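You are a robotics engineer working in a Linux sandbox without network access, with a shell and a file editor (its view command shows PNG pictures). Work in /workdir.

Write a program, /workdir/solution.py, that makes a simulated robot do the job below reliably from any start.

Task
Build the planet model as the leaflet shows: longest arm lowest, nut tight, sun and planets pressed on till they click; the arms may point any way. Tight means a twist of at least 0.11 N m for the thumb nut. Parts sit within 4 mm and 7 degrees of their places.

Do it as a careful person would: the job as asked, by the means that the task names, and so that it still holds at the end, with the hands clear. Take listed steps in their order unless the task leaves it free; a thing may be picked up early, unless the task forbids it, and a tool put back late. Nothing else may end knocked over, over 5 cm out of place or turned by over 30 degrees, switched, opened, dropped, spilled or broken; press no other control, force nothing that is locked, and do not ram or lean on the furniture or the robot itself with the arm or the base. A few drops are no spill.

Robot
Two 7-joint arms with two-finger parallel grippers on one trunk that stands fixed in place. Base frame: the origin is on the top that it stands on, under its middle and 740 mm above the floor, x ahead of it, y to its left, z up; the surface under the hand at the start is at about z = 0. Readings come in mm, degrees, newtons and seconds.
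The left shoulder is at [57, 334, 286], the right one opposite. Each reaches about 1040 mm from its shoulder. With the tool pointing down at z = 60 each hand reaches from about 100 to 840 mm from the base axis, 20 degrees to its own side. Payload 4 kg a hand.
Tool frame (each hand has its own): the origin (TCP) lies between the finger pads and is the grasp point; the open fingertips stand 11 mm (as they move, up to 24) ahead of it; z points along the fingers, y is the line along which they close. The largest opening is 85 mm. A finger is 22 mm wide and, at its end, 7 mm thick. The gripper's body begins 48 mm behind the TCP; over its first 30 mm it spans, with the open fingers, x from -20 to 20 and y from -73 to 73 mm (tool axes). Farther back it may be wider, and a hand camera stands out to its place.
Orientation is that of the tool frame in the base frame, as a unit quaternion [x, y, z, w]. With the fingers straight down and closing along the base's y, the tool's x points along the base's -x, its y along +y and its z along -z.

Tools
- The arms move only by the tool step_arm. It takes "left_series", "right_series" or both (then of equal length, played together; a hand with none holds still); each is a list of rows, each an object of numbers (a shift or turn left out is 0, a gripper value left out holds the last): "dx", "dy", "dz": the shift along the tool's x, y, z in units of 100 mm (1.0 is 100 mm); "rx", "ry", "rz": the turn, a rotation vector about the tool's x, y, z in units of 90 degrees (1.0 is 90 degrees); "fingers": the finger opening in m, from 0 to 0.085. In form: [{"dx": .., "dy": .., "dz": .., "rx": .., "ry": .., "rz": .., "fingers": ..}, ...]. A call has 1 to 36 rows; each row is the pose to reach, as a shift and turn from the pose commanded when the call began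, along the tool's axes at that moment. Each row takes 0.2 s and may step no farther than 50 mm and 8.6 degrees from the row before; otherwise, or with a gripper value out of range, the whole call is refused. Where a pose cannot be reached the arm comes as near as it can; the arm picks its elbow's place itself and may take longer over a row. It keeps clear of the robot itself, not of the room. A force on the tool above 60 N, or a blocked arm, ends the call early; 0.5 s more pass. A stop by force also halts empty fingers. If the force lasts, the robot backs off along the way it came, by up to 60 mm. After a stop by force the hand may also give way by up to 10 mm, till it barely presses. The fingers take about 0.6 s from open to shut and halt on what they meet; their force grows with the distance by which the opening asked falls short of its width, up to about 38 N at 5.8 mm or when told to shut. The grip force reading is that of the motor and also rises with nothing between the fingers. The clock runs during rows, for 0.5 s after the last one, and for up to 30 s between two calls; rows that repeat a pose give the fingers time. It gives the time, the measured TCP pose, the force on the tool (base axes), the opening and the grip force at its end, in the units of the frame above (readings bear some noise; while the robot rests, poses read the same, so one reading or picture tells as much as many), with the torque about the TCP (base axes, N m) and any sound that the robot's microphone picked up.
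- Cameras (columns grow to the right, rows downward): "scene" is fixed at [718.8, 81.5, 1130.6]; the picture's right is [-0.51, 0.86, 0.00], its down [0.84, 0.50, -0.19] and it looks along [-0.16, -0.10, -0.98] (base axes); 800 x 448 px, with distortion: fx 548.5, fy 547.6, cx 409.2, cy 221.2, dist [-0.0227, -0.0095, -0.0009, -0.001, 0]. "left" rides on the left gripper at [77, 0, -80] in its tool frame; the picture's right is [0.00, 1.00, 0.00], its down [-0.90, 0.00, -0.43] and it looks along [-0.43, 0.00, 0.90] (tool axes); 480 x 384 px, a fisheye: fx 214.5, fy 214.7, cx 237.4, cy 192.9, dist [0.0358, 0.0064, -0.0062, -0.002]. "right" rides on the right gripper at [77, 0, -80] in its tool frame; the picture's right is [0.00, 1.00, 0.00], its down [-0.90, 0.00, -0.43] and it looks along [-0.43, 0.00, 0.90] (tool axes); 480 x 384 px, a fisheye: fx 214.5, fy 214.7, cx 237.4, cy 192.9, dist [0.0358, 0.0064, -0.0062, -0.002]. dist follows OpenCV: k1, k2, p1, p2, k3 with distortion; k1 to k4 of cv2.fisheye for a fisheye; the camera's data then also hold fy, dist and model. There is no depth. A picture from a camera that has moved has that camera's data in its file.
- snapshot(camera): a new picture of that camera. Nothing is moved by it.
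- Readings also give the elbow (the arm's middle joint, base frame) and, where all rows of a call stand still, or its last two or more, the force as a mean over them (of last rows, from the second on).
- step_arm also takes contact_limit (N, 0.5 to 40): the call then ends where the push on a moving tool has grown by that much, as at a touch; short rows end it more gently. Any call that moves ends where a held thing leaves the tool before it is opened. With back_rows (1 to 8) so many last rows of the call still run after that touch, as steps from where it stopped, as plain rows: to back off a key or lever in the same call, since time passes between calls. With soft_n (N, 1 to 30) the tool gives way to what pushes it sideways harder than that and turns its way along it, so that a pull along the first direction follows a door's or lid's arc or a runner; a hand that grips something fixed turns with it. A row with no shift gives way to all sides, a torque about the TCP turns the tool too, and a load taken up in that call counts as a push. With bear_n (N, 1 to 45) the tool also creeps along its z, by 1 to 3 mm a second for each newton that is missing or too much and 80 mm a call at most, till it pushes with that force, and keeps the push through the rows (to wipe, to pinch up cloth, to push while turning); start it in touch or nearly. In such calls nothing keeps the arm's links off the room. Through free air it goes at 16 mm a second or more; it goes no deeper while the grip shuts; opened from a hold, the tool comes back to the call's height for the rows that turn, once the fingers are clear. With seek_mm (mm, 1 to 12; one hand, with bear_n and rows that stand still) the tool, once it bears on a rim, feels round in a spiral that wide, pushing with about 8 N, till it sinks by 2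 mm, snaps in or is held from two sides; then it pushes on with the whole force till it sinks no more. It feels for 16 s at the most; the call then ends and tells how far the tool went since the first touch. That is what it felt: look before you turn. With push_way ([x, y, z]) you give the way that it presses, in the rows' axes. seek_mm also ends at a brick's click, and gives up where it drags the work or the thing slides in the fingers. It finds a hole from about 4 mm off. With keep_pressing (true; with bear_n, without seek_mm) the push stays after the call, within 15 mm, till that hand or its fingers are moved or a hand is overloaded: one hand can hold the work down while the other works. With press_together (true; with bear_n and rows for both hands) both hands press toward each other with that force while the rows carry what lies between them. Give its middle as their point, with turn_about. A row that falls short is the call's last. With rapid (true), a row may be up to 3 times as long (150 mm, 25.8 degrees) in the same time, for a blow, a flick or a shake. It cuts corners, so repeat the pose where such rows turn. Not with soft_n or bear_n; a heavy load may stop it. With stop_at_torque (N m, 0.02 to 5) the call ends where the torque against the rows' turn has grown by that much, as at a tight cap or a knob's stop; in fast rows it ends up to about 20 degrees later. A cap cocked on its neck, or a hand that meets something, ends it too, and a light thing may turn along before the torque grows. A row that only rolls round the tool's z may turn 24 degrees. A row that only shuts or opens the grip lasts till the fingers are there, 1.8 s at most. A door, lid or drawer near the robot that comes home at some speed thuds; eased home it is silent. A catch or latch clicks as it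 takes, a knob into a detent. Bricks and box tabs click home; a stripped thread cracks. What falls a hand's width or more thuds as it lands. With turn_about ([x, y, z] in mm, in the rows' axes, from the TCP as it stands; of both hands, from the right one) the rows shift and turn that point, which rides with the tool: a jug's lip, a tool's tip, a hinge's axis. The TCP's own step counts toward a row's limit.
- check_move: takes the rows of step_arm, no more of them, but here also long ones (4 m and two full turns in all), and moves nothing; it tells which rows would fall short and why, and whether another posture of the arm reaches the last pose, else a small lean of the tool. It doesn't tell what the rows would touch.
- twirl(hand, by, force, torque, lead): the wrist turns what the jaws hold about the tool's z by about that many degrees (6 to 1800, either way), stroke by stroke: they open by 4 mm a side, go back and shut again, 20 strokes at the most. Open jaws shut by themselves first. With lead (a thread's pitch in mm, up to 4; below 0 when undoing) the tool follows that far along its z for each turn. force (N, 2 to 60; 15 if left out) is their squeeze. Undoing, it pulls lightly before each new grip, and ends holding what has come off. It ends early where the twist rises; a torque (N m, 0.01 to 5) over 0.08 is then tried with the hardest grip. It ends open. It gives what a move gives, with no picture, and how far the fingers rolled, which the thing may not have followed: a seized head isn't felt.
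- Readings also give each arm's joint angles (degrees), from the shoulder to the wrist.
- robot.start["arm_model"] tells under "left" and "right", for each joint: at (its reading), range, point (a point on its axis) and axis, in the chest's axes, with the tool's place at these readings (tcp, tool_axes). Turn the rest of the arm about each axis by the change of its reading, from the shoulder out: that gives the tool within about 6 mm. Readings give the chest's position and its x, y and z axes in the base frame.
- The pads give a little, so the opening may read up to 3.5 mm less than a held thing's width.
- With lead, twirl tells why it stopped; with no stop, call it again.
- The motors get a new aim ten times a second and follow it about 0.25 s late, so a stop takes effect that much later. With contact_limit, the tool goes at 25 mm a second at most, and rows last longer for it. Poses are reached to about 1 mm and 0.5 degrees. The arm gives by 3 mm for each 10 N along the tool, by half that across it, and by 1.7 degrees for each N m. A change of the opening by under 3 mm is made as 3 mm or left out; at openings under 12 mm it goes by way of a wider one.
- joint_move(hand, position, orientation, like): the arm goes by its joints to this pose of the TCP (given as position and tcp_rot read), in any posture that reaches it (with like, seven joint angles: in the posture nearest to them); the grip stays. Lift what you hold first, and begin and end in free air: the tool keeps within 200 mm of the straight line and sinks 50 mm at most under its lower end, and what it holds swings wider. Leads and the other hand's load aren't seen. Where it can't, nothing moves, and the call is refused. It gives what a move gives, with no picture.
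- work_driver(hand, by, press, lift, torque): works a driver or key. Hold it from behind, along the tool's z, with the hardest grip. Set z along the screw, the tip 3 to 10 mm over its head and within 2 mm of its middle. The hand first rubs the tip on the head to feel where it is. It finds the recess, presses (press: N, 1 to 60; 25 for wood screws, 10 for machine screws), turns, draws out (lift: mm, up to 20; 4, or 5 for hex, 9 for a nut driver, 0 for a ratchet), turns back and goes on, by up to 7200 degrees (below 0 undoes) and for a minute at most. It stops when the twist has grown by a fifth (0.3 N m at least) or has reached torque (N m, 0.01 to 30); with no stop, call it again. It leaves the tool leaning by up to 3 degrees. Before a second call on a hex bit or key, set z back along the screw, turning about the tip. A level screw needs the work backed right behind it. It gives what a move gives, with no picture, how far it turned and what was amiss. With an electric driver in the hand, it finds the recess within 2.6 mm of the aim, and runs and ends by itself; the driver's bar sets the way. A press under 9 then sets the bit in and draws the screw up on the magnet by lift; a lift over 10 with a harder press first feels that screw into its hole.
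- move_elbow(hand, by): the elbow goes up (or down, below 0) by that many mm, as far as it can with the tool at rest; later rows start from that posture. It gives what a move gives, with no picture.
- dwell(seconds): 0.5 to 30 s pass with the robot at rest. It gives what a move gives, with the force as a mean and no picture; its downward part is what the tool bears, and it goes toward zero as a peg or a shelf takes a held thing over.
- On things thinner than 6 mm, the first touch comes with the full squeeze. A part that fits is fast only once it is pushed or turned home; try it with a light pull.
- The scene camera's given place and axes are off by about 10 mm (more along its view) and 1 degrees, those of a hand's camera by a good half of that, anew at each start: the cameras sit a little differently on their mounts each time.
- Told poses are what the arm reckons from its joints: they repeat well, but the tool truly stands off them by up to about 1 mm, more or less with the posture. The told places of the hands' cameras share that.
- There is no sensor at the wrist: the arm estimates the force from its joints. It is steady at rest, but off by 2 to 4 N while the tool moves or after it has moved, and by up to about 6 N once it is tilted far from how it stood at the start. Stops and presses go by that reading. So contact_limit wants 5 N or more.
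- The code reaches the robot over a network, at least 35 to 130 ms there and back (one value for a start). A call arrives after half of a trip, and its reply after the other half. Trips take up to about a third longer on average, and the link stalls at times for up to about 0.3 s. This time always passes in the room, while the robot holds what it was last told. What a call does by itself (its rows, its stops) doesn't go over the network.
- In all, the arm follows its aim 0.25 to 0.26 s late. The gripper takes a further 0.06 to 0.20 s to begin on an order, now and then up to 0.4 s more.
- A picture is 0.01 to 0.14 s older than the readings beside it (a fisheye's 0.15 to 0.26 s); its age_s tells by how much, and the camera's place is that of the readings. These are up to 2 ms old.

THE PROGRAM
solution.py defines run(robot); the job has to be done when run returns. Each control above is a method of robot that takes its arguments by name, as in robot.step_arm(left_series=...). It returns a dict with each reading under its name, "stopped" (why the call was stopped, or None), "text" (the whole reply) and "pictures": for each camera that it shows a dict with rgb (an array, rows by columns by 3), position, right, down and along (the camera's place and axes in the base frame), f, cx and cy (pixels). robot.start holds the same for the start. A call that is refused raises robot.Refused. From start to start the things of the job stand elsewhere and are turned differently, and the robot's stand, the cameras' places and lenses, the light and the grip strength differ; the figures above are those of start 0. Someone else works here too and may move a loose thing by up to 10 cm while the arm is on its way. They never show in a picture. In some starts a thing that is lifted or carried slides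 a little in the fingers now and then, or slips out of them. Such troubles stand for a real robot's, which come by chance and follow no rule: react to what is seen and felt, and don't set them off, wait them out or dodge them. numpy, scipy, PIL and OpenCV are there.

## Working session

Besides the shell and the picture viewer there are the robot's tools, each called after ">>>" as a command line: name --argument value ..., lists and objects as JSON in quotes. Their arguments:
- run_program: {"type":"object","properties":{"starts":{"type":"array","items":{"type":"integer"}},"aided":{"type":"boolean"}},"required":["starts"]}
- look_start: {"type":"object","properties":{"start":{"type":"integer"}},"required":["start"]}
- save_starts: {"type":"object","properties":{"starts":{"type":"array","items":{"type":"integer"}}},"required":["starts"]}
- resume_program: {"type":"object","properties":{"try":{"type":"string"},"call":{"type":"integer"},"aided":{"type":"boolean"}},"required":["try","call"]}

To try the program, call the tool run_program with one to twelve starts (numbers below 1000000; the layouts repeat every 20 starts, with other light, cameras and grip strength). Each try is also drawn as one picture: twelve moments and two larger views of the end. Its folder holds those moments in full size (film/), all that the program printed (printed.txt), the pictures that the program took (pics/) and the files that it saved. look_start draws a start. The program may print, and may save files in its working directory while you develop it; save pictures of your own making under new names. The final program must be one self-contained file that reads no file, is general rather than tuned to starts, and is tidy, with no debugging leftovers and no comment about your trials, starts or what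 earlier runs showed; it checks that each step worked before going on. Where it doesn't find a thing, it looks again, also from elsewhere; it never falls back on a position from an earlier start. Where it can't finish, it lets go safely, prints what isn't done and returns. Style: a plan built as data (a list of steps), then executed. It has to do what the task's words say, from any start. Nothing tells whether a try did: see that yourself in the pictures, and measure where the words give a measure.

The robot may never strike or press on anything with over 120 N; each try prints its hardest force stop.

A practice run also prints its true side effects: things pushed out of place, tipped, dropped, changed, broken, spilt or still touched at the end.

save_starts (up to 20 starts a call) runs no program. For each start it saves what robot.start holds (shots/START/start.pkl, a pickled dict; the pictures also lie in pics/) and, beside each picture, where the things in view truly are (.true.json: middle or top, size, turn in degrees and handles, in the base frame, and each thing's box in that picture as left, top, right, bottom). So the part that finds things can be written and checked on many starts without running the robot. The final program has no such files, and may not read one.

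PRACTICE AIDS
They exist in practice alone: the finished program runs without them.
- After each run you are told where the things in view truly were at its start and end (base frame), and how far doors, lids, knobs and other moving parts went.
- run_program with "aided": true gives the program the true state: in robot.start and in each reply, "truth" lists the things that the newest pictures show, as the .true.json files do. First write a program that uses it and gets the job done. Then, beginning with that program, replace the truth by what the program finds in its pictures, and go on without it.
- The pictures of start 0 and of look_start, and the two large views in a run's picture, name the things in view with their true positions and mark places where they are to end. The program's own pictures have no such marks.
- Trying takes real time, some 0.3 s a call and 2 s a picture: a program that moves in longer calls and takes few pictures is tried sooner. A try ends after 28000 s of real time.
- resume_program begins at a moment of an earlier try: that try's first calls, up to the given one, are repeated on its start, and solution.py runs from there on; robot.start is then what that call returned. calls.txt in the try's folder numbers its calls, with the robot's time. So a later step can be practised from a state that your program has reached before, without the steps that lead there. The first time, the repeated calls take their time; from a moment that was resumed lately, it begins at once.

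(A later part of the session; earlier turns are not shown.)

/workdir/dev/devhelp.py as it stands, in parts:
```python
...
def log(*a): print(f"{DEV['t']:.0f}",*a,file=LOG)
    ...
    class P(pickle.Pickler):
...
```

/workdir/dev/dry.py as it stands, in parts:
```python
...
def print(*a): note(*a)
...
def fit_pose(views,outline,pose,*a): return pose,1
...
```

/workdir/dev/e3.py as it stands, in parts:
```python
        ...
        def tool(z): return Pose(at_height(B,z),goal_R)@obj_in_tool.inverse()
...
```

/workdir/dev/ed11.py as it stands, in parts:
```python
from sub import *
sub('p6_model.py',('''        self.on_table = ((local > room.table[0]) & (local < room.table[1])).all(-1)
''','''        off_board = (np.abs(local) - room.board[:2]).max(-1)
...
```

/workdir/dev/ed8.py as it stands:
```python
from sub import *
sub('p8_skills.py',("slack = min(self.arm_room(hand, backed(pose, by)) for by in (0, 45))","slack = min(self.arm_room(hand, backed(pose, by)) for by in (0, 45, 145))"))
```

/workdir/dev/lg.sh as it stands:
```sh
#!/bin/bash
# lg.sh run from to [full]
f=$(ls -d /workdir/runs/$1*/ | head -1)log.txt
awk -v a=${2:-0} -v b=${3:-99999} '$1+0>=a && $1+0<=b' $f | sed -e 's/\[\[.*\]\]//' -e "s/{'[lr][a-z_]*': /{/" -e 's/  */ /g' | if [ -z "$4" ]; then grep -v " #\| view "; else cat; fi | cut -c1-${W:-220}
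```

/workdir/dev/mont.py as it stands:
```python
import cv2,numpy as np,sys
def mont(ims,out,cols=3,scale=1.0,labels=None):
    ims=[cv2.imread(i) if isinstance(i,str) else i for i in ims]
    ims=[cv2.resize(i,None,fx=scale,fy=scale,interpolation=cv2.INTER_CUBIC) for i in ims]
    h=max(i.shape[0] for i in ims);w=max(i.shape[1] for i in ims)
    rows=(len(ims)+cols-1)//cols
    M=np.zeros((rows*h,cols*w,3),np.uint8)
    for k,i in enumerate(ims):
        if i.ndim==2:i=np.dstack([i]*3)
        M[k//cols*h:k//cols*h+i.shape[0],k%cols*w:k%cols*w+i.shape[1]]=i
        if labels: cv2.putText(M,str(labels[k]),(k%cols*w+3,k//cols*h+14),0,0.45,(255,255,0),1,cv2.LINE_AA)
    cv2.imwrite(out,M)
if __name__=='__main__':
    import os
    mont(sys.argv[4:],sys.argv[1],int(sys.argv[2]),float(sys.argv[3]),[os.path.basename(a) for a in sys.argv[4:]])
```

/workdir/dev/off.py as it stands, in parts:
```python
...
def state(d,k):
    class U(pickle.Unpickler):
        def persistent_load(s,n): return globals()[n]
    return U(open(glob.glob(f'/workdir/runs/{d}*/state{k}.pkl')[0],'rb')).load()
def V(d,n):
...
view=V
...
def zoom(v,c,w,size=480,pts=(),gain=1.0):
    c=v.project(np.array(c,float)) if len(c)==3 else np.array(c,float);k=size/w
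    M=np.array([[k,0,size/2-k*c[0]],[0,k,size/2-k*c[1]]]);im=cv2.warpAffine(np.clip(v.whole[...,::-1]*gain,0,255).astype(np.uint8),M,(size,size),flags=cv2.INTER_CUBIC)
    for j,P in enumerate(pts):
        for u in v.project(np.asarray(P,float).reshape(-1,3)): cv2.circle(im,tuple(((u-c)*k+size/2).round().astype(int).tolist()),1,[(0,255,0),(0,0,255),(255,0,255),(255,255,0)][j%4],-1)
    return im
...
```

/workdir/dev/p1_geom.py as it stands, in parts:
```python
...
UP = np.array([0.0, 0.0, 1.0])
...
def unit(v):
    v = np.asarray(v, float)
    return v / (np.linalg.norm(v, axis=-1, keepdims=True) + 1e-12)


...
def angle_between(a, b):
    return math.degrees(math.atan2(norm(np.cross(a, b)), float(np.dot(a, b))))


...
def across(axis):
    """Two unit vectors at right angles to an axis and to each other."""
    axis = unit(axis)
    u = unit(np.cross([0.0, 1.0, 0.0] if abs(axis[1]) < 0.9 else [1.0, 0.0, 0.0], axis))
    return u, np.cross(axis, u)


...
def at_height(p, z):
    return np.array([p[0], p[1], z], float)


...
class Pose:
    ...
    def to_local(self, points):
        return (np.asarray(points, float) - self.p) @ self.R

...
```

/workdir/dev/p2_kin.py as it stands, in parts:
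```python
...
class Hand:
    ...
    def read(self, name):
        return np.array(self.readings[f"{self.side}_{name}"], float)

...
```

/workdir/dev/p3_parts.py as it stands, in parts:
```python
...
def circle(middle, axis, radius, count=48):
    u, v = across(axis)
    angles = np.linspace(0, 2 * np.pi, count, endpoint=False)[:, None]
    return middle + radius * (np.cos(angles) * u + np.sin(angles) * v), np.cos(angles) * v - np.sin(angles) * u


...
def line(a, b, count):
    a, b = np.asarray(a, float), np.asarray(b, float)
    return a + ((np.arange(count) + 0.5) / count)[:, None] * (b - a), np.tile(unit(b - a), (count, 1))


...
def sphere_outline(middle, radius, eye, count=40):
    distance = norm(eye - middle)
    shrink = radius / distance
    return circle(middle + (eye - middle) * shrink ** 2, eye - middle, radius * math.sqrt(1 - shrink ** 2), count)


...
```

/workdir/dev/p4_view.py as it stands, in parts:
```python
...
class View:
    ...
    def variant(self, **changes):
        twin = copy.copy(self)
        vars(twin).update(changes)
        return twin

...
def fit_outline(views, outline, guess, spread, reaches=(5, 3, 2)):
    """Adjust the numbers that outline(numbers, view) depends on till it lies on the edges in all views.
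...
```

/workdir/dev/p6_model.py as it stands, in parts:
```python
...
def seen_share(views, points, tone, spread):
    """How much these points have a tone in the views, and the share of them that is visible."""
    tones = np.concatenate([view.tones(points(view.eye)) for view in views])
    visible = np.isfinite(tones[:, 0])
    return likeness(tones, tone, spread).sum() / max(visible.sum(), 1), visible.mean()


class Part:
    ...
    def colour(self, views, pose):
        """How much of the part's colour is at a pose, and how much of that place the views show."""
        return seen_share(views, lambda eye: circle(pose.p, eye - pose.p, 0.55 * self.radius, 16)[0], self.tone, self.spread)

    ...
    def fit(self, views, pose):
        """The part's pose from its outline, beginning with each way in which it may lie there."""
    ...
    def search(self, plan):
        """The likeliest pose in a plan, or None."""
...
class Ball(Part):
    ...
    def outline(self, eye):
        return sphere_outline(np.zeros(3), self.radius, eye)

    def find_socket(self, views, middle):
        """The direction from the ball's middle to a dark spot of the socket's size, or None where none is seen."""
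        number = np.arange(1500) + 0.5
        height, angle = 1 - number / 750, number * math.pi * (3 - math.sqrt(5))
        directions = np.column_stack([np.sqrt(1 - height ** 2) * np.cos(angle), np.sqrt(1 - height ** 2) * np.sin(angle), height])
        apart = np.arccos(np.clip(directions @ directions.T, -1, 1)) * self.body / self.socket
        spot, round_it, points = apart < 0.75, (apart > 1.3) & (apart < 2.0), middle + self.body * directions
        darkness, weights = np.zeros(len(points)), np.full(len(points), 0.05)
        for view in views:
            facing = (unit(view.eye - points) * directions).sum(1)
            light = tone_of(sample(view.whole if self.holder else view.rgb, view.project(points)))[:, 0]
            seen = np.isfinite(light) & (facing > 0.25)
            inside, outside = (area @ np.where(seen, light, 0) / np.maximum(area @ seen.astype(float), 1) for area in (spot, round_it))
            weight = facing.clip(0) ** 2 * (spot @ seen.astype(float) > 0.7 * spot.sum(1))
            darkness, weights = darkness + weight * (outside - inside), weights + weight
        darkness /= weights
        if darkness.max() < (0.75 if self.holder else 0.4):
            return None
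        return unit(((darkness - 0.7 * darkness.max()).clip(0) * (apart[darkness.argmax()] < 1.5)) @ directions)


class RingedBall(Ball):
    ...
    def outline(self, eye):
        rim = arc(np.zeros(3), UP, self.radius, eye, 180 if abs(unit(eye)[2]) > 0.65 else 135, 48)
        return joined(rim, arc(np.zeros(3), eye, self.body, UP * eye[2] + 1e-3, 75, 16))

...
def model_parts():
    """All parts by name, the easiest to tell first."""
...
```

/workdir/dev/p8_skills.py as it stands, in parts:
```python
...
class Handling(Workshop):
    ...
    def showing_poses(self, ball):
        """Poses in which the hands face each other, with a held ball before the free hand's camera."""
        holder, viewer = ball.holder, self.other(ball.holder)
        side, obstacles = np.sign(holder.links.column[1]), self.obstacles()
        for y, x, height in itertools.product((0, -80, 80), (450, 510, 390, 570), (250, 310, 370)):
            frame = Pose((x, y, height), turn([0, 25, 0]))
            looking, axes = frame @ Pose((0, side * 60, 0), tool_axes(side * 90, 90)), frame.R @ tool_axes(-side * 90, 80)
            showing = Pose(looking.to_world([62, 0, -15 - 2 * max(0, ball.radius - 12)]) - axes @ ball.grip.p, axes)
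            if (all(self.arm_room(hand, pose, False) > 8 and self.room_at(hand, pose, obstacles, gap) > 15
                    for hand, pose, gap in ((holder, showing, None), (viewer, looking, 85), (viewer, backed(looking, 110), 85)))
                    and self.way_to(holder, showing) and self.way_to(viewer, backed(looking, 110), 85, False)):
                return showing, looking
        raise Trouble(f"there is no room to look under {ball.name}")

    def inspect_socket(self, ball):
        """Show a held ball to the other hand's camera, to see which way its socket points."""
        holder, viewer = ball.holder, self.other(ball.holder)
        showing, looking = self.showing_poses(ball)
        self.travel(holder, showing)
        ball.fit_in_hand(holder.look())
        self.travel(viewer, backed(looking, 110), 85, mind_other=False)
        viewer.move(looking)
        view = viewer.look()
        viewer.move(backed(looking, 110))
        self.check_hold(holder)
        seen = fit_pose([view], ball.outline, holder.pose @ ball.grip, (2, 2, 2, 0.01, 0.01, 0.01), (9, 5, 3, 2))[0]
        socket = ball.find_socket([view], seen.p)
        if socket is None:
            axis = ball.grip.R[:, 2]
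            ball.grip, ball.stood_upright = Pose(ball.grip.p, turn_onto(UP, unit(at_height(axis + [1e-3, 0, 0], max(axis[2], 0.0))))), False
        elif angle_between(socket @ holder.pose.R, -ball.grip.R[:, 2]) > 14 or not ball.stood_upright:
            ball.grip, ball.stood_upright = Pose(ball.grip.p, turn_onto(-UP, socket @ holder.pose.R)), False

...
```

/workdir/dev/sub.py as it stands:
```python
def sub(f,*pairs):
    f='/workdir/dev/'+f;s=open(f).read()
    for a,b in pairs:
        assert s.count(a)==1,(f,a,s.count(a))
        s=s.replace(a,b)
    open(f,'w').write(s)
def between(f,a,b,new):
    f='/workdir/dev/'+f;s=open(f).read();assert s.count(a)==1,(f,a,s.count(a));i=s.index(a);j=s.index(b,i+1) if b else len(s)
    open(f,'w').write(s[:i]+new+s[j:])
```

```bash
cd /workdir/dev; for s in 0 1 3 8 9 13 14; do echo == $s;  W=200 ./lg.sh 032_start$s | grep "search nut\|locate nut.*->\|pick nut.*->" | cut -c1-130; done 2>&1 | head -70
```

```text
== 0
120 search nut scores 0.47 0.21 q 0.70 <[629. 361.1 13.7] tilt4@-106 x@-1>
580 search nut scores 0.59 q 0.65 <[629. 360.4 14. ] tilt4@-138 x@-2>
580 = locate nut -> [v86 v87] <[629. 360.4 15. ] tilt4@-138 x@-2> (0.5s)
589 = pick nut -> None <[-0.2 -0. 18.9] tilt175@-5 x@-137>27.6 (0.7s)
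639 search nut scores 0.25 0.25 0.24 q 0.16 0.15 0.17 0.11 None
650 search nut scores 0.27 0.27 0.26 q 0.18 0.17 0.19 0.15 None
696 search nut scores 0.28 0.27 0.26 q 0.25 0.20 0.15 0.15 None
804 search nut scores 0.28 0.28 0.26 q 0.25 0.26 0.14 0.15 None
852 search nut scores 0.29 0.27 0.26 q 0.25 0.15 0.12 0.14 None
964 search nut scores 0.27 0.26 0.26 q 0.12 0.30 0.15 0.11 None
1016 search nut scores 0.30 0.29 0.26 q 0.20 0.16 0.14 0.12 None
1129 search nut scores 0.28 0.28 0.27 q 0.26 0.20 0.11 0.12 None
1179 search nut scores 0.28 0.27 0.27 q 0.17 0.13 0.13 0.15 None
1290 search nut scores 0.28 0.27 0.27 q 0.17 0.28 0.16 0.14 None
1342 search nut scores 0.30 0.29 0.25 q 0.31 0.17 0.12 0.11 None
1456 search nut scores 0.27 0.27 0.26 q 0.14 0.12 0.18 0.25 None
== 1
154 search nut scores 0.36 q 0.60 <[608.6 -28.3 14. ] tilt3@38 x@5>
684 search nut scores 0.31 0.29 0.29 q 0.24 0.55 0.16 0.22 <[607. -29. 13.1] tilt15@19 x@-1>
684 = locate nut -> [v86 v87] <[607. -29. 15.] tilt15@19 x@-1> (1.2s)
712 search nut scores 0.39 0.27 0.27 q 0.60 0.11 0.27 0.11 <[575. -71.4 13.9] tilt6@79 x@1>
721 search nut scores 0.33 0.26 0.23 q 0.59 0.15 0.26 0.18 <[575.4 -70.9 14.2] tilt1@78 x@1>
721 = locate nut -> [v91 v92] <[575.4 -70.9 15. ] tilt1@78 x@1> (2.8s)
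731 = pick nut -> None <[-0.2 0. 19.1] tilt177@-1 x@76>27.1 (3.1s)
== 3
118 search nut scores 0.42 q 0.67 <[603.1 57.2 10.3] tilt4@33 x@-5>
580 search nut scores 0.30 0.27 0.26 q 0.63 0.14 0.22 0.13 <[603.3 58.8 14. ] tilt2@71 x@0>
580 = locate nut -> [v84 v85] <[603.3 58.8 15. ] tilt2@71 x@0> (1.0s)
589 = pick nut -> None <[ 0.4 -0. 19.7] tilt177@-9 x@45>26.1 (1.4s)
== 8
129 search nut scores 0.49 q 0.81 <[645.9 62.6 14.2] tilt2@57 x@4>
742 search nut scores 0.59 0.28 0.28 q 0.56 <[646.3 62.1 13.1] tilt2@56 x@4>
742 = locate nut -> [v107 v108] <[646.3 62.1 13.1] tilt2@56 x@4> (0.4s)
752 = pick nut -> None <[ 0.2 0. 19. ] tilt179@-1 x@50>27.3 (0.8s)
== 9
153 search nut scores 0.36 0.24 0.22 q 0.76 <[686.1 25.3 13.4] tilt4@-169 x@1>
687 search nut scores 0.38 0.22 0.22 q 0.65 <[686.1 25.4 13.9] tilt3@60 x@-1>
687 = locate nut -> [v95 v96] <[686.1 25.4 15. ] tilt3@60 x@-1> (0.7s)
698 = pick nut -> None <[ 2.7 0. 19. ] tilt178@-94 x@-30>28.1 (1.8s)
== 13
125 search nut scores 0.35 0.22 q 0.86 <[583.1 317.5 13.3] tilt2@13 x@-2>
540 search nut scores 0.36 0.28 q 0.46 0.65 <[414.8 195.8 23.5] tilt146@8 x@-179>
551 search nut scores 0.27 0.25 0.23 q 0.12 0.12 0.12 0.29 None
565 search nut scores 0.32 0.31 0.26 q 0.31 0.27 0.12 0.24 None
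604 search nut scores 0.38 0.27 0.27 q 0.15 0.20 0.35 0.23 None
687 search nut scores 0.34 0.28 0.28 q 0.10 0.11 0.15 0.09 None
737 search nut scores 0.38 0.27 0.27 q 0.56 0.09 0.17 0.19 <[582.7 319.8 10.9] tilt18@-81 x@-11>
752 search nut scores 0.35 0.27 q 0.73 0.44 <[583.3 317.1 12.5] tilt2@111 x@3>
752 = locate nut -> [v128 v129] <[583.3 317.1 15. ] tilt2@111 x@3> (4.3s)
761 = pick nut -> None <[-0.1 -0. 20.5] tilt177@8 x@107>26.8 (4.5s)
== 14
154 search nut scores 0.36 0.21 q 0.83 <[682.9 99.8 14. ] tilt3@-170 x@-2>
704 search nut scores 0.34 0.27 0.27 q 0.66 0.29 0.17 0.59 <[682.1 99.4 13.9] tilt3@22 x@4>
704 = locate nut -> [v93 v94] <[682.1 99.4 15. ] tilt3@22 x@4> (1.1s)
717 = pick nut -> None <[ 0.2 -0. 20.5] tilt176@5 x@29>26.1 (1.4s)
```

```bash
cd /workdir/dev; ./lg.sh 032_start13 125 560 | grep "nut" | cut -c1-130 | head; ./lg.sh 032_start13 533 552 f | grep "view"; cat > t.py <<'E'
exec(open('off.py').read())
ims=[]
for d,n,c in (('032_start1',86,(607,-29,15)),('032_start1',88,(607,-29,15)),('032_start1',91,(575,-71,15)),('032_start13',128,(583,317,15)),('032_start13',83,(583,317,15)),('032_start3',84,(603,58,15)),('032_start14',93,(682,99,15)),('032_start0',86,(629,360,15))):
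    v=view(d,n);ims.append(zoom(v,c,130,380,gain=1.3))
cv2.imwrite('/tmp/m.png',np.vstack([np.hstack(ims[:4]),np.hstack(ims[4:])]))
E
python3 t.py && echo ok
```

```text
125 search nut scores 0.35 0.22 q 0.86 <[583.1 317.5 13.3] tilt2@13 x@-2>
533 STEP 9 put the nut on the post after call 408
533 > pick nut
533 > locate nut
533 = choose_grasp nut -> [11.62 left <[583.1 317.5 32.9] tilt180@0 x@13> 27.20] (0.0s)
540 search nut scores 0.36 0.28 q 0.46 0.65 <[414.8 195.8 23.5] tilt146@8 x@-179>
540 = choose_grasp nut -> [30.29 right <[407.9 194.8 40.3] tilt148@8 x@8> 27.20] (0.2s)
551 search nut scores 0.27 0.25 0.23 q 0.12 0.12 0.12 0.29 None
551 > search_for nut
533 view 85
537 view 86
540 view 87
549 view 88
551 view 89
ok
```

View /tmp/m.png

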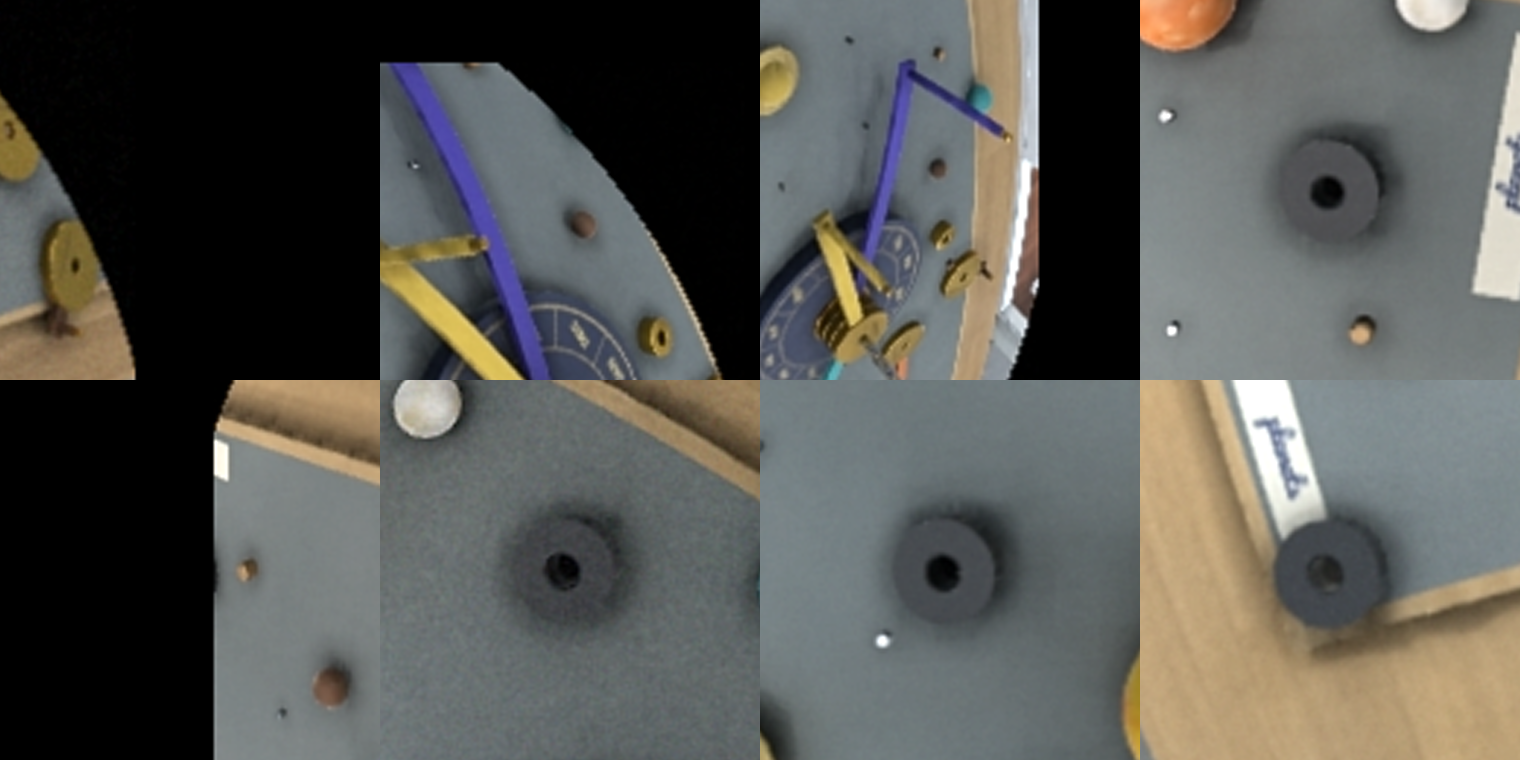

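```bash
cd /workdir/dev; sed -i "s#runs/{d}\*/#runs/{d}/#g" off.py; sed -i 's#runs/$1\*/#runs/$1/#' lg.sh; for s in 8 9 14 18; do python3 - $s <<'E'
import re,sys
L=open(f'/workdir/runs/032_start{sys.argv[1]}/log.txt').read().split('\n')
for i,l in enumerate(L):
    if 'slipped out' in l:
        n=l.split('PRINT')[1].split(' slipped')[0].strip()
        pk=[x for x in L[:i] if '= pick' in x or '> pick' in x][-1]
        mv=[x for x in L[:i] if ' #' in x and 'p=[' in x][-1]
        lo=[x for x in L[i:] if '= locate' in x and n in x]
        b=[x for x in L[:i] if '= locate' in x][-1]
        print(sys.argv[1],l.split()[0],n,'|',pk.split()[0],pk.split()[1],'| hand',re.search(r'p=\[.*?\]',mv)[0],'| was',re.search(r'<(.*?) tilt',b)[1],'| now',re.search(r'<(.*?) x@',lo[0])[1] if lo else '')
E
done; grep -c "" /dev/null; for s in 8 9 14 18; do grep -h "fit_in_hand" /workdir/runs/032_start$s/log.txt | awk '{print $3,$4,$0}' | python3 -c "
import sys,re
last={}
for l in sys.stdin:
    m=re.search(r'(\d+) += fit_in_hand (.*?) v\d+ -> (\S+) <\[(.*?)\] tilt(\d+)',l);p=[float(x) for x in m[4].split()]
    k=m[2];t=int(m[1])
    if k in last and t-last[k][0]<45 and max(abs(a-b) for a,b in zip(p,last[k][1]))>1.2: print($s,t,k,last[k][1],p,m[3],m[5])
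    last[k]=(t,p)
"; done
```

```text
8 203 Neptune arm | 179 > | hand p=[444.3 172.8  82.9] | was [478.  140.1  15.4] | now [475.2 139.   15.6] tilt6@32
8 404 Mars arm | 397 = | hand p=[ 561.5 -256.4  143.5] | was [ 615.8 -291.1   13.3] | now [ 610.  -290.5   13.4] tilt1@-123
8 495 Earth arm | 470 > | hand p=[379.  162.2  79.5] | was [378.4 115.2  12.7] | now [378.9 115.9  12.6] tilt0@54
8 650 Mercury arm | 624 > | hand p=[614.3 -57.9  77.2] | was [613.5 -57.1  13.6] | now [613.1 -56.9  13.6] tilt1@-73
8 1408 Earth | 1364 = | hand p=[ 515.6 -251.8   45.9] | was [ 512.8 -279.5   19.1] | now [ 518.4 -217.2   18.1] tilt156@-98
9 544 Venus arm | 538 = | hand p=[512.2  56.4 211.8] | was [606.2 293.4  13.2] | now [552.4 102.1  20.9] tilt15@14
9 5702 sun | 5698 = | hand p=[571.2  85.6 150.8] | was [628.  116.7  31.7] | now 
14 616 Mercury arm | 606 = | hand p=[ 479.4 -163.8  173.7] | was [ 428.5 -287.1   11.9] | now [ 472.7 -181.7   13.6] tilt1@-168
14 2417 Saturn | 2355 = | hand p=[329.1  47.4 156.7] | was [606.1 167.5  21.3] | now [ 241.1 -109.6   21.1] tilt154@126
14 2480 Saturn | 2457 = | hand p=[449.6  50.1 370.5] | was [ 241.1 -109.6   21.1] | now [ 141.1 -294.8   17.2] tilt33@-125
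14 3715 sun | 3674 = | hand p=[ 408.3 -216.2   56.8] | was [ 406.6 -206.1   31.9] | now [ 404.7 -266.4   31.7] tilt156@-107
14 3789 sun | 3748 = | hand p=[ 413.2 -208.9   65.3] | was [ 404.7 -266.4   31.7] | now [ 443.7 -214.    31.7] tilt155@164
18 551 Mercury arm | 521 > | hand p=[ 654.6 -143.    74.5] | was [ 652.8 -143.5   12.1] | now [ 656.9 -141.3   10.9] tilt10@-8
0
9 240 Neptune arm [46.2, -0.3, 33.3] [46.3, -0.0, 20.6] 0.70 178
14 223 Neptune arm [44.8, -0.3, 32.9] [46.1, -0.1, 21.2] 0.78 179
14 240 Neptune arm [46.1, -0.1, 21.2] [45.7, -0.2, 27.5] 0.78 174
```

```bash
cd /workdir/dev; cat > t7.py <<'E'
exec(open('off.py').read())
import re
rows=[];ims=[]
for f in sorted(glob.glob('/workdir/runs/032*/log.txt')):
    d=f.split('/')[-2];L=open(f).read().split('\n');last=None;hp={}
    for i,l in enumerate(L):
        m=re.search(r'= fit_in_hand (\w+) v(\d+)',l)
        if m: hv=int(m[2])
        m=re.search(r'= find_socket (\w+) \[v(\d+)\] ',l)
        if m: last=(m[1],int(m[2]),hv)
        m=re.search(r'= measure_pin +(\w+) \[v\d+ v\d+ v(\d+)\]',l)
        if m and last and last[0]==m[1]:
            n=m[1];v=view(d,last[1]);h=view(d,last[2]);a=view(d,int(m[2]));ball=v.parts[n]
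            t=[t for t in a.truth if n.lower() in t['name']];tt=t[0]['tilt'] if t else -1
            seen=fit_pose([v],ball.outline,h.tool@ball.grip,(2,2,2,.01,.01,.01),(9,5,3,2))[0]
            s=ball.find_socket([v],seen.p)
            if s is None: print(d,n,None);continue
            def sph(eye): return sphere_outline(np.zeros(3),ball.body,eye)
            if n=='Saturn': c=seen
            else: c=fit_pose([v],sph,seen,(2,2,4,.01,.01,.01),(3,2))[0]
            u,w=across(s)
            def rim(x,view):
                ax=unit(s+x[0]*u/57.3+x[1]*w/57.3);r=ball.socket+x[2]/10
                return circle(c.p+ax*ball.half_height,ax,r,32)
            x,q=fit_outline([v],rim,(0,0,0),(10,10,2),(4,3,2));s2=unit(s+x[0]*u/57.3+x[1]*w/57.3)
            e=lambda s:np.degrees((s@h.tool.R+ball.grip.R[:,2])[:2]).round(1)
            print(d[4:],n,v.hand.side[0],'true',tt,'old',e(s),'new',e(s2),'r%.2f q%.2f'%(ball.socket+x[2]/10,q),'axis',np.degrees(unit(v.eye-c.p)@h.tool.R)[:2].round())
            rows.append((n,tt,e(s),e(s2)))
            if len(ims)<12 and d[-1] in '48': ims.append(zoom(v,c.p,ball.radius*9,300,[rim(x,v)[0],ball.outline(seen.to_local(v.eye))[0]@seen.R.T+c.p],1.3))
ims+=[ims[0]*0]*12
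cv2.imwrite('/tmp/m.png',np.vstack([np.hstack(ims[:5]),np.hstack(ims[5:10])]))
E
python3 t7.py | sort -k2,2 -k3,3 && echo ok
```

```text
start13 Earth l true 0 old [ 5.4 -0.4] new [4.4 0.6] r2.18 q0.90 axis [25.  3.]
start14 Earth l true 0 old [ 4.9 -1.7] new [ 3.3 -0.3] r2.15 q0.89 axis [24. -2.]
start8 Earth l true 1 old [ 4.7 -1.5] new [ 3.6 -0.7] r2.15 q0.86 axis [23. -1.]
start1 Earth r true 0 old [5.1 0.2] new [3.3 0.9] r2.25 q0.80 axis [20. -2.]
start3 Earth r true 0 old [6.9 0.1] new [2.9 0.9] r2.28 q0.81 axis [17. -2.]
start9 Earth r true 0 old [1.5 2.1] new [3.4 1.8] r2.14 q0.83 axis [24.  4.]
start3 Jupiter l true 1 old [4.3 0.5] new [2.8 0.3] r2.09 q0.86 axis [24.  3.]
start9 Jupiter l true 0 old [-3.1 -1.8] new [-4.  -2.3] r2.44 q0.72 axis [19. -8.]
start1 Jupiter r true 0 old [ 4.7 -0.4] new [ 3.7 -0.4] r2.03 q0.96 axis [22. -3.]
start13 Jupiter r true 0 old [2.9 0.3] new [2.2 1.2] r2.30 q0.72 axis [18. -3.]
start14 Jupiter r true 0 old [3.8 1.1] new [3. 1.] r2.23 q0.80 axis [27. -2.]
start1 Mars r true 0 old [ 5.6 -1.2] new [ 4.2 -1. ] r2.18 q0.83 axis [19. -2.]
start13 Mars r true 1 old [6.7 1. ] new [4.7 1.6] r2.26 q0.87 axis [18. -2.]
start14 Mars r true 5 old [ 5.5 -0.1] new [ 5.2 -0.5] r2.15 q0.94 axis [26. -2.]
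start3 Mars r true 0 old [6.6 0.7] new [4.5 1.3] r2.26 q0.86 axis [16. -2.]
start8 Mars r true 5 old [7.8 3.5] new [6.1 3.4] r2.16 q0.90 axis [21.  0.]
start8 Mars r true 6 old [7.2 4.1] new [6.  4.4] r2.17 q0.96 axis [21.  1.]
start9 Mars r true 0 old [5.5 2. ] new [4.2 1.8] r2.14 q0.85 axis [22.  5.]
start1 Mercury l true -1 old [ 8.3 -0.9] new [ 6.5 -0.2] r2.12 q0.90 axis [25. -2.]
start13 Mercury r true -1 old [8.4 0.7] new [5.4 1.8] r2.26 q0.87 axis [17. -3.]
start14 Mercury r true -1 old [8.7 1.7] new [8.7 1.8] r2.00 q0.88 axis [26. -2.]
start3 Mercury r true -1 old [7.9 1.5] new [ 5.6 -0. ] r2.19 q0.84 axis [16. -1.]
start8 Mercury r true -1 old [6.8 0.8] new [ 5.3 -0.1] r2.17 q0.88 axis [20.  1.]
start9 Mercury r true -1 old [5.9 1.3] new [4.6 0.7] r2.05 q0.94 axis [23.  4.]
start3 Neptune l true 0 old [ 5.8 -1.2] new [4.3 0.3] r2.10 q0.84 axis [22.  3.]
start1 Neptune r true 0 old [3.3 0.7] new [2.1 1. ] r2.22 q0.74 axis [19. -1.]
start14 Neptune r true 0 old [ 3.6 -0.1] new [2.2 0.7] r2.29 q0.90 axis [25. -2.]
start9 Neptune r true 0 old [4.  1.4] new [3.3 1.3] r2.15 q0.80 axis [25.  4.]
start14 Saturn l true 0 old [-11.4  -2.5] new [-12.7  -1.6] r2.70 q0.70 axis [26. -2.]
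start1 Saturn r true 0 old [3.9 1.1] new [3.2 1.6] r2.23 q0.64 axis [22. -3.]
start13 Saturn r true 1 old [4.5 1.1] new [3.2 1.7] r2.23 q0.65 axis [20. -3.]
start14 Saturn r true 0 old [5.6 0.3] new [4.6 0. ] r2.09 q0.86 axis [32. -3.]
start14 Saturn r true 1 old [ 6.2 -0.6] new [ 4.5 -0.7] r2.07 q0.98 axis [31. -4.]
start14 Saturn r true 4 old [ 8.5 -3.3] new [ 7.2 -3. ] r2.13 q0.78 axis [30. -3.]
start3 Saturn r true 0 old [4.1 6.1] new [2.7 5.3] r2.33 q0.71 axis [20. -3.]
start9 Saturn r true 0 old [-9.2  1.7] new [-11.5   0.7] r2.67 q0.53 axis [26.  7.]
start1 Uranus l true 0 old [ 4.4 -1. ] new [ 3.3 -0.1] r2.16 q0.82 axis [26. -1.]
start9 Uranus l true 0 old [-7.   1.9] new [-8.5  0.7] r2.66 q0.77 axis [16. -5.]
start13 Uranus r true 0 old [5.7 0.6] new [2.5 1.7] r2.34 q0.82 axis [18. -2.]
start14 Uranus r true 0 old [3.8 0.3] new [2.4 1.3] r2.33 q0.77 axis [26. -3.]
start3 Uranus r true 0 old [4.3 9.4] new [ 0.3 10.1] r2.40 q0.83 axis [17. -0.]
start14 Venus l true -1 old [-8.8  2.2] new [-8.8  1.5] r2.60 q0.89 axis [24. -0.]
start1 Venus r true -1 old [-0.4 -0.8] new [ 2.4 -1.1] r2.05 q0.91 axis [21. -2.]
start13 Venus r true -1 old [5.2 1.1] new [3.3 2.5] r2.22 q0.81 axis [18. -2.]
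start3 Venus r true -1 old [-0.9 14.7] new [-2.5 15.4] r2.34 q0.83 axis [17.  1.]
start8 Venus r true -1 old [3.6 0.7] new [2.8 1.4] r2.19 q0.84 axis [20.  0.]
start9 Venus r true -1 old [5.3 2.5] new [4.5 1.5] r2.09 q0.72 axis [23.  4.]
ok
```

```bash
cd /workdir/dev; sed -i "s/if len(ims)<12 and d\[-1\] in '48': /if (abs(e(s2)[0]-3)>6 or abs(e(s2)[1])>5 or len(ims)<2): print('GRIP',n,ball.grip.R[:,2].round(2));/" t7.py; python3 t7.py | grep GRIP && echo ok
```

```text
GRIP Mercury [ 0.01  0.   -1.  ]
GRIP Venus [ 0.17  0.   -0.99]
GRIP Venus [ 0.  0. -1.]
GRIP Saturn [ 0.   -0.01 -1.  ]
GRIP Venus [ 0.  0. -1.]
GRIP Saturn [ 0.    0.01 -1.  ]
GRIP Uranus [-0.    0.01 -1.  ]
GRIP Jupiter [-0.    0.01 -1.  ]
GRIP Saturn [ 0.01 -0.   -1.  ]
GRIP Uranus [ 0.    0.01 -1.  ]
ok
```

View /tmp/m.png

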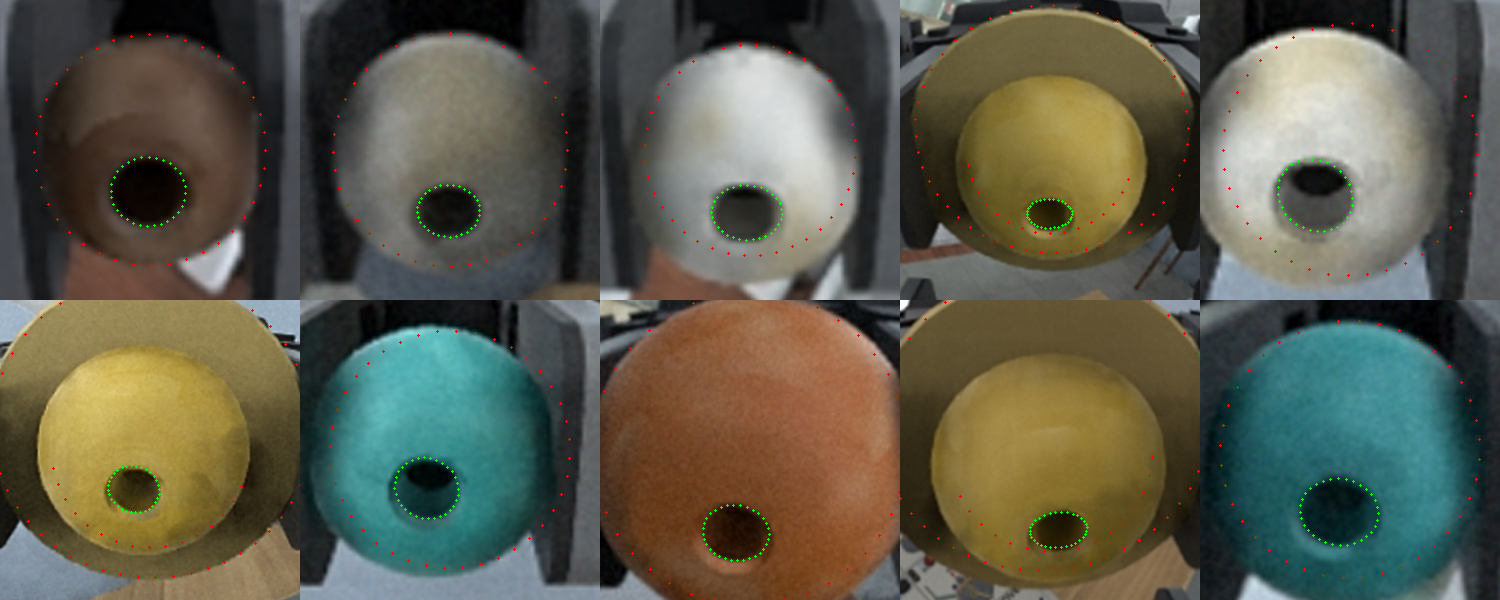

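```bash
cd /workdir/dev; cp p*.py old/ ; python3 - <<'E'
from sub import *
sub('p6_model.py',
('''        apart = np.arccos(np.clip(directions @ directions.T, -1, 1)) * self.body / self.socket
        spot, round_it, points = apart < 0.75, (apart > 1.3) & (apart < 2.0), middle + self.body * directions
''','''        sunk = self.body - (1.8 if self.holder else 0.5)
        apart = np.arccos(np.clip(directions @ directions.T, -1, 1)) * sunk / self.socket
        spot, round_it, points = apart < 0.75, (apart > 1.3) & (apart < 2.0), middle + sunk * directions
'''),
('''    def find_socket(self, views, middle):''','''    def middle_from_below(self, view, guess):
        """Where the other hand's camera sees the held ball; the two hands disagree by a few millimetres."""
        def body(eye):
            return sphere_outline(np.zeros(3), self.body, eye)

        starts = [guess, *circle(guess, view.eye - guess, 2.5, 6)[0]]
        fits = [fit_pose([view.variant(rgb=view.whole)], body, Pose(start), (2, 2, 2, 0.01, 0.01, 0.01), (6, 4, 3, 2)) for start in starts]
        return max(fits, key=lambda fit: fit[1])[0].p

    def find_socket(self, views, middle):'''))
sub('p8_skills.py',('''        seen = fit_pose([view], ball.outline, holder.pose @ ball.grip, (2, 2, 2, 0.01, 0.01, 0.01), (9, 5, 3, 2))[0]
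        socket = ball.find_socket([view], seen.p)
''','''        socket = ball.find_socket([view], ball.middle_from_below(view, (holder.pose @ ball.grip).p))
'''),('-15 - 2 * max(0, ball.radius - 12)','-15 + 2 * max(0, ball.radius - 12)'))
E
cat > t7.py <<'E'
exec(open('off.py').read())
import re
out={}
for f in sorted(glob.glob(f'/workdir/runs/{sys.argv[1]}*/log.txt')):
    d=f.split('/')[-2];L=open(f).read().split('\n');last=None;hp={}
    for i,l in enumerate(L):
        m=re.search(r'= fit_in_hand (\w+) v(\d+)',l)
        if m: hv=int(m[2])
        m=re.search(r'= find_socket (\w+) \[v(\d+)\] ',l)
        if m: last=(m[1],int(m[2]),hv)
        m=re.search(r'= measure_pin +(\w+) \[v\d+ v\d+ v(\d+)\]',l)
        if m and last and last[0]==m[1]:
            n=m[1];v=view(d,last[1]);h=view(d,last[2]);a=view(d,int(m[2]));ball=v.parts[n]
            t=[t for t in a.truth if n.lower() in t['name']];tt=t[0]['tilt'] if t else -1
            s=ball.find_socket([v],ball.middle_from_below(v,(h.tool@ball.grip).p))
            out.setdefault(n,[]).append('None' if s is None else '%.1f,%.1f'%tuple(np.degrees((s@h.tool.R+ball.grip.R[:,2])[:2]))+('(%d)'%tt if tt>1 else ''))
for n in out: print(n,*out[n])
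E
python3 t7.py 032
```

```text
Mercury -0.3,-0.8 4.7,2.3 -5.6,3.3 3.0,1.1 1.3,0.1 -2.8,0.0
Venus -5.4,-0.4 2.6,1.7 -13.2,1.4 2.2,0.7 -0.7,0.7 -1.2,1.2
Earth -1.0,1.3 -1.8,-1.4 -2.1,-1.1 1.7,0.7 -1.7,-1.5 -2.2,2.0
Mars -0.5,-1.1 1.7,1.6 -4.5,0.6(5) 2.8,1.4 2.4,5.2(5) 0.4,5.7(6) -1.9,1.1
Jupiter -0.9,0.9 0.4,1.0 -0.5,1.2 -0.0,-2.1 -1.5,-2.1
Saturn 1.0,1.0 4.0,1.0 1.7,-2.5(4) -1.2,-3.9 -1.1,-5.0 -2.1,-6.4 4.2,1.6 -0.9,-3.0
Uranus -2.5,-0.3 0.8,0.8 -4.1,1.1 0.5,0.8 -1.0,0.0
Neptune -2.6,1.3 -0.7,0.2 -4.3,-2.1 -3.4,1.2
```

```bash
cd /workdir/dev; cat > t8.py <<'E'
exec(open('off.py').read())
import re
for f in sorted(glob.glob('/workdir/runs/032*/log.txt')):
    d=f.split('/')[-2];L=open(f).read().split('\n');out=[]
    for i,l in enumerate(L):
        m=re.search(r'view (\d+)',l)
        if m: n=int(m[1])
        m=re.search(r'= confirm +(Venus arm|Mercury arm|collar|nut)',l)
        if m:
            v=view(d,n);P=model_parts();s=''
            for name,z in (('collar',106.8),('nut',125.8)):
                c=at_height(v.post,z);p=P[name]
                pts=lambda eye:line(c-UP*3+4*unit(at_height(eye-c,0)),c+UP*1+4*unit(at_height(eye-c,0)),8)[0]
                s+=' %s %.2f/%.2f(%.2f)'%(name[0],*seen_share([v],pts,p.tone,p.spread),p.colour([v],Pose(c))[0])
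            out.append(f"{m[1][:3]} a{angle_between(v.eye-c,UP):.0f}"+s)
    if out: print(d[4:],' | '.join(out))
E
python3 t8.py
```

```text
start0 Ven a37 c 0.98/1.00(0.67) n 0.10/1.00(0.18) | Mer a36 c 0.64/1.00(0.37) n 0.35/1.00(0.21) | col a66 c 0.00/1.00(0.30) n 0.93/1.00(0.13)
start1 Ven a47 c 1.00/1.00(0.61) n 0.04/1.00(0.39) | Mer a31 c 0.01/1.00(0.45) n 0.52/1.00(0.07) | col a30 c 0.84/1.00(0.64) n 0.41/1.00(0.10) | nut a25 c 0.00/1.00(0.00) n 1.00/1.00(0.78)
start13 Ven a37 c 0.85/1.00(0.62) n 0.63/1.00(0.27) | Mer a32 c 0.98/1.00(0.46) n 0.16/1.00(0.09) | col a27 c 0.99/1.00(0.65) n 0.12/1.00(0.03) | nut a26 c 0.00/1.00(0.00) n 1.00/1.00(0.81)
start14 Ven a36 c 1.00/1.00(0.65) n 0.00/1.00(0.31) | Mer a34 c 0.26/1.00(0.50) n 0.25/1.00(0.06) | col a29 c 0.75/1.00(0.61) n 0.32/1.00(0.09) | nut a25 c 0.00/1.00(0.00) n 1.00/1.00(0.83)
start18 Ven a34 c 0.82/1.00(0.58) n 0.47/1.00(0.15)
start2 Ven a37 c 0.97/1.00(0.64) n 0.52/1.00(0.22) | Mer a36 c 0.91/1.00(0.27) n 0.01/1.00(0.15)
start3 Ven a33 c 0.97/1.00(0.63) n 0.00/1.00(0.17) | Mer a32 c 0.47/1.00(0.34) n 0.19/1.00(0.06) | col a35 c 0.47/1.00(0.65) n 0.38/1.00(0.07) | nut a26 c 0.00/1.00(0.00) n 0.99/1.00(0.82)
start8 Ven a35 c 0.74/1.00(0.58) n 0.52/1.00(0.18) | Mer a31 c 0.98/1.00(0.54) n 0.18/1.00(0.06) | col a30 c 0.71/1.00(0.54) n 0.05/1.00(0.05) | nut a26 c 0.00/1.00(0.00) n 1.00/1.00(0.81)
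start9 Ven a37 c 0.45/1.00(0.62) n 0.48/1.00(0.09) | Mer a36 c 0.88/1.00(0.50) n 0.00/1.00(0.11) | col a19 c 0.94/1.00(0.57) n 0.20/1.00(0.00) | nut a25 c 0.00/1.00(0.00) n 0.97/1.00(0.80)
```

```bash
cd /workdir/dev; cat > t.py <<'E'
exec(open('off.py').read())
import re
ims=[]
for d in ('032_start13','032_start9','032_start0'):
    for l in open(f'/workdir/runs/{d}/log.txt'):
        m=re.search(r'view (\d+)',l)
        if m: n=int(m[1])
        if re.search(r'= confirm +(Mercury arm|collar|nut)',l):
            v=view(d,n);c=at_height(v.post,106.8);p=v.parts['collar']
            q=fit_pose([v],p.outline,Pose(c),(1,1,1,.01,.01,.01),(3,2,1.5))[1];print(d,l.split()[3],'%.2f'%q)
            ims.append(zoom(v,c,130,360,gain=1.2))
cv2.imwrite('/tmp/m.png',np.vstack([np.hstack(ims[:4]),np.hstack(ims[4:8])]))
E
python3 t.py && echo ok
```

```text
032_start13 Mercury 0.35
032_start13 collar 0.72
032_start13 nut 0.36
032_start9 Mercury 0.28
032_start9 collar 0.53
032_start9 nut 0.28
032_start0 Mercury 0.36
032_start0 collar 0.72
ok
```

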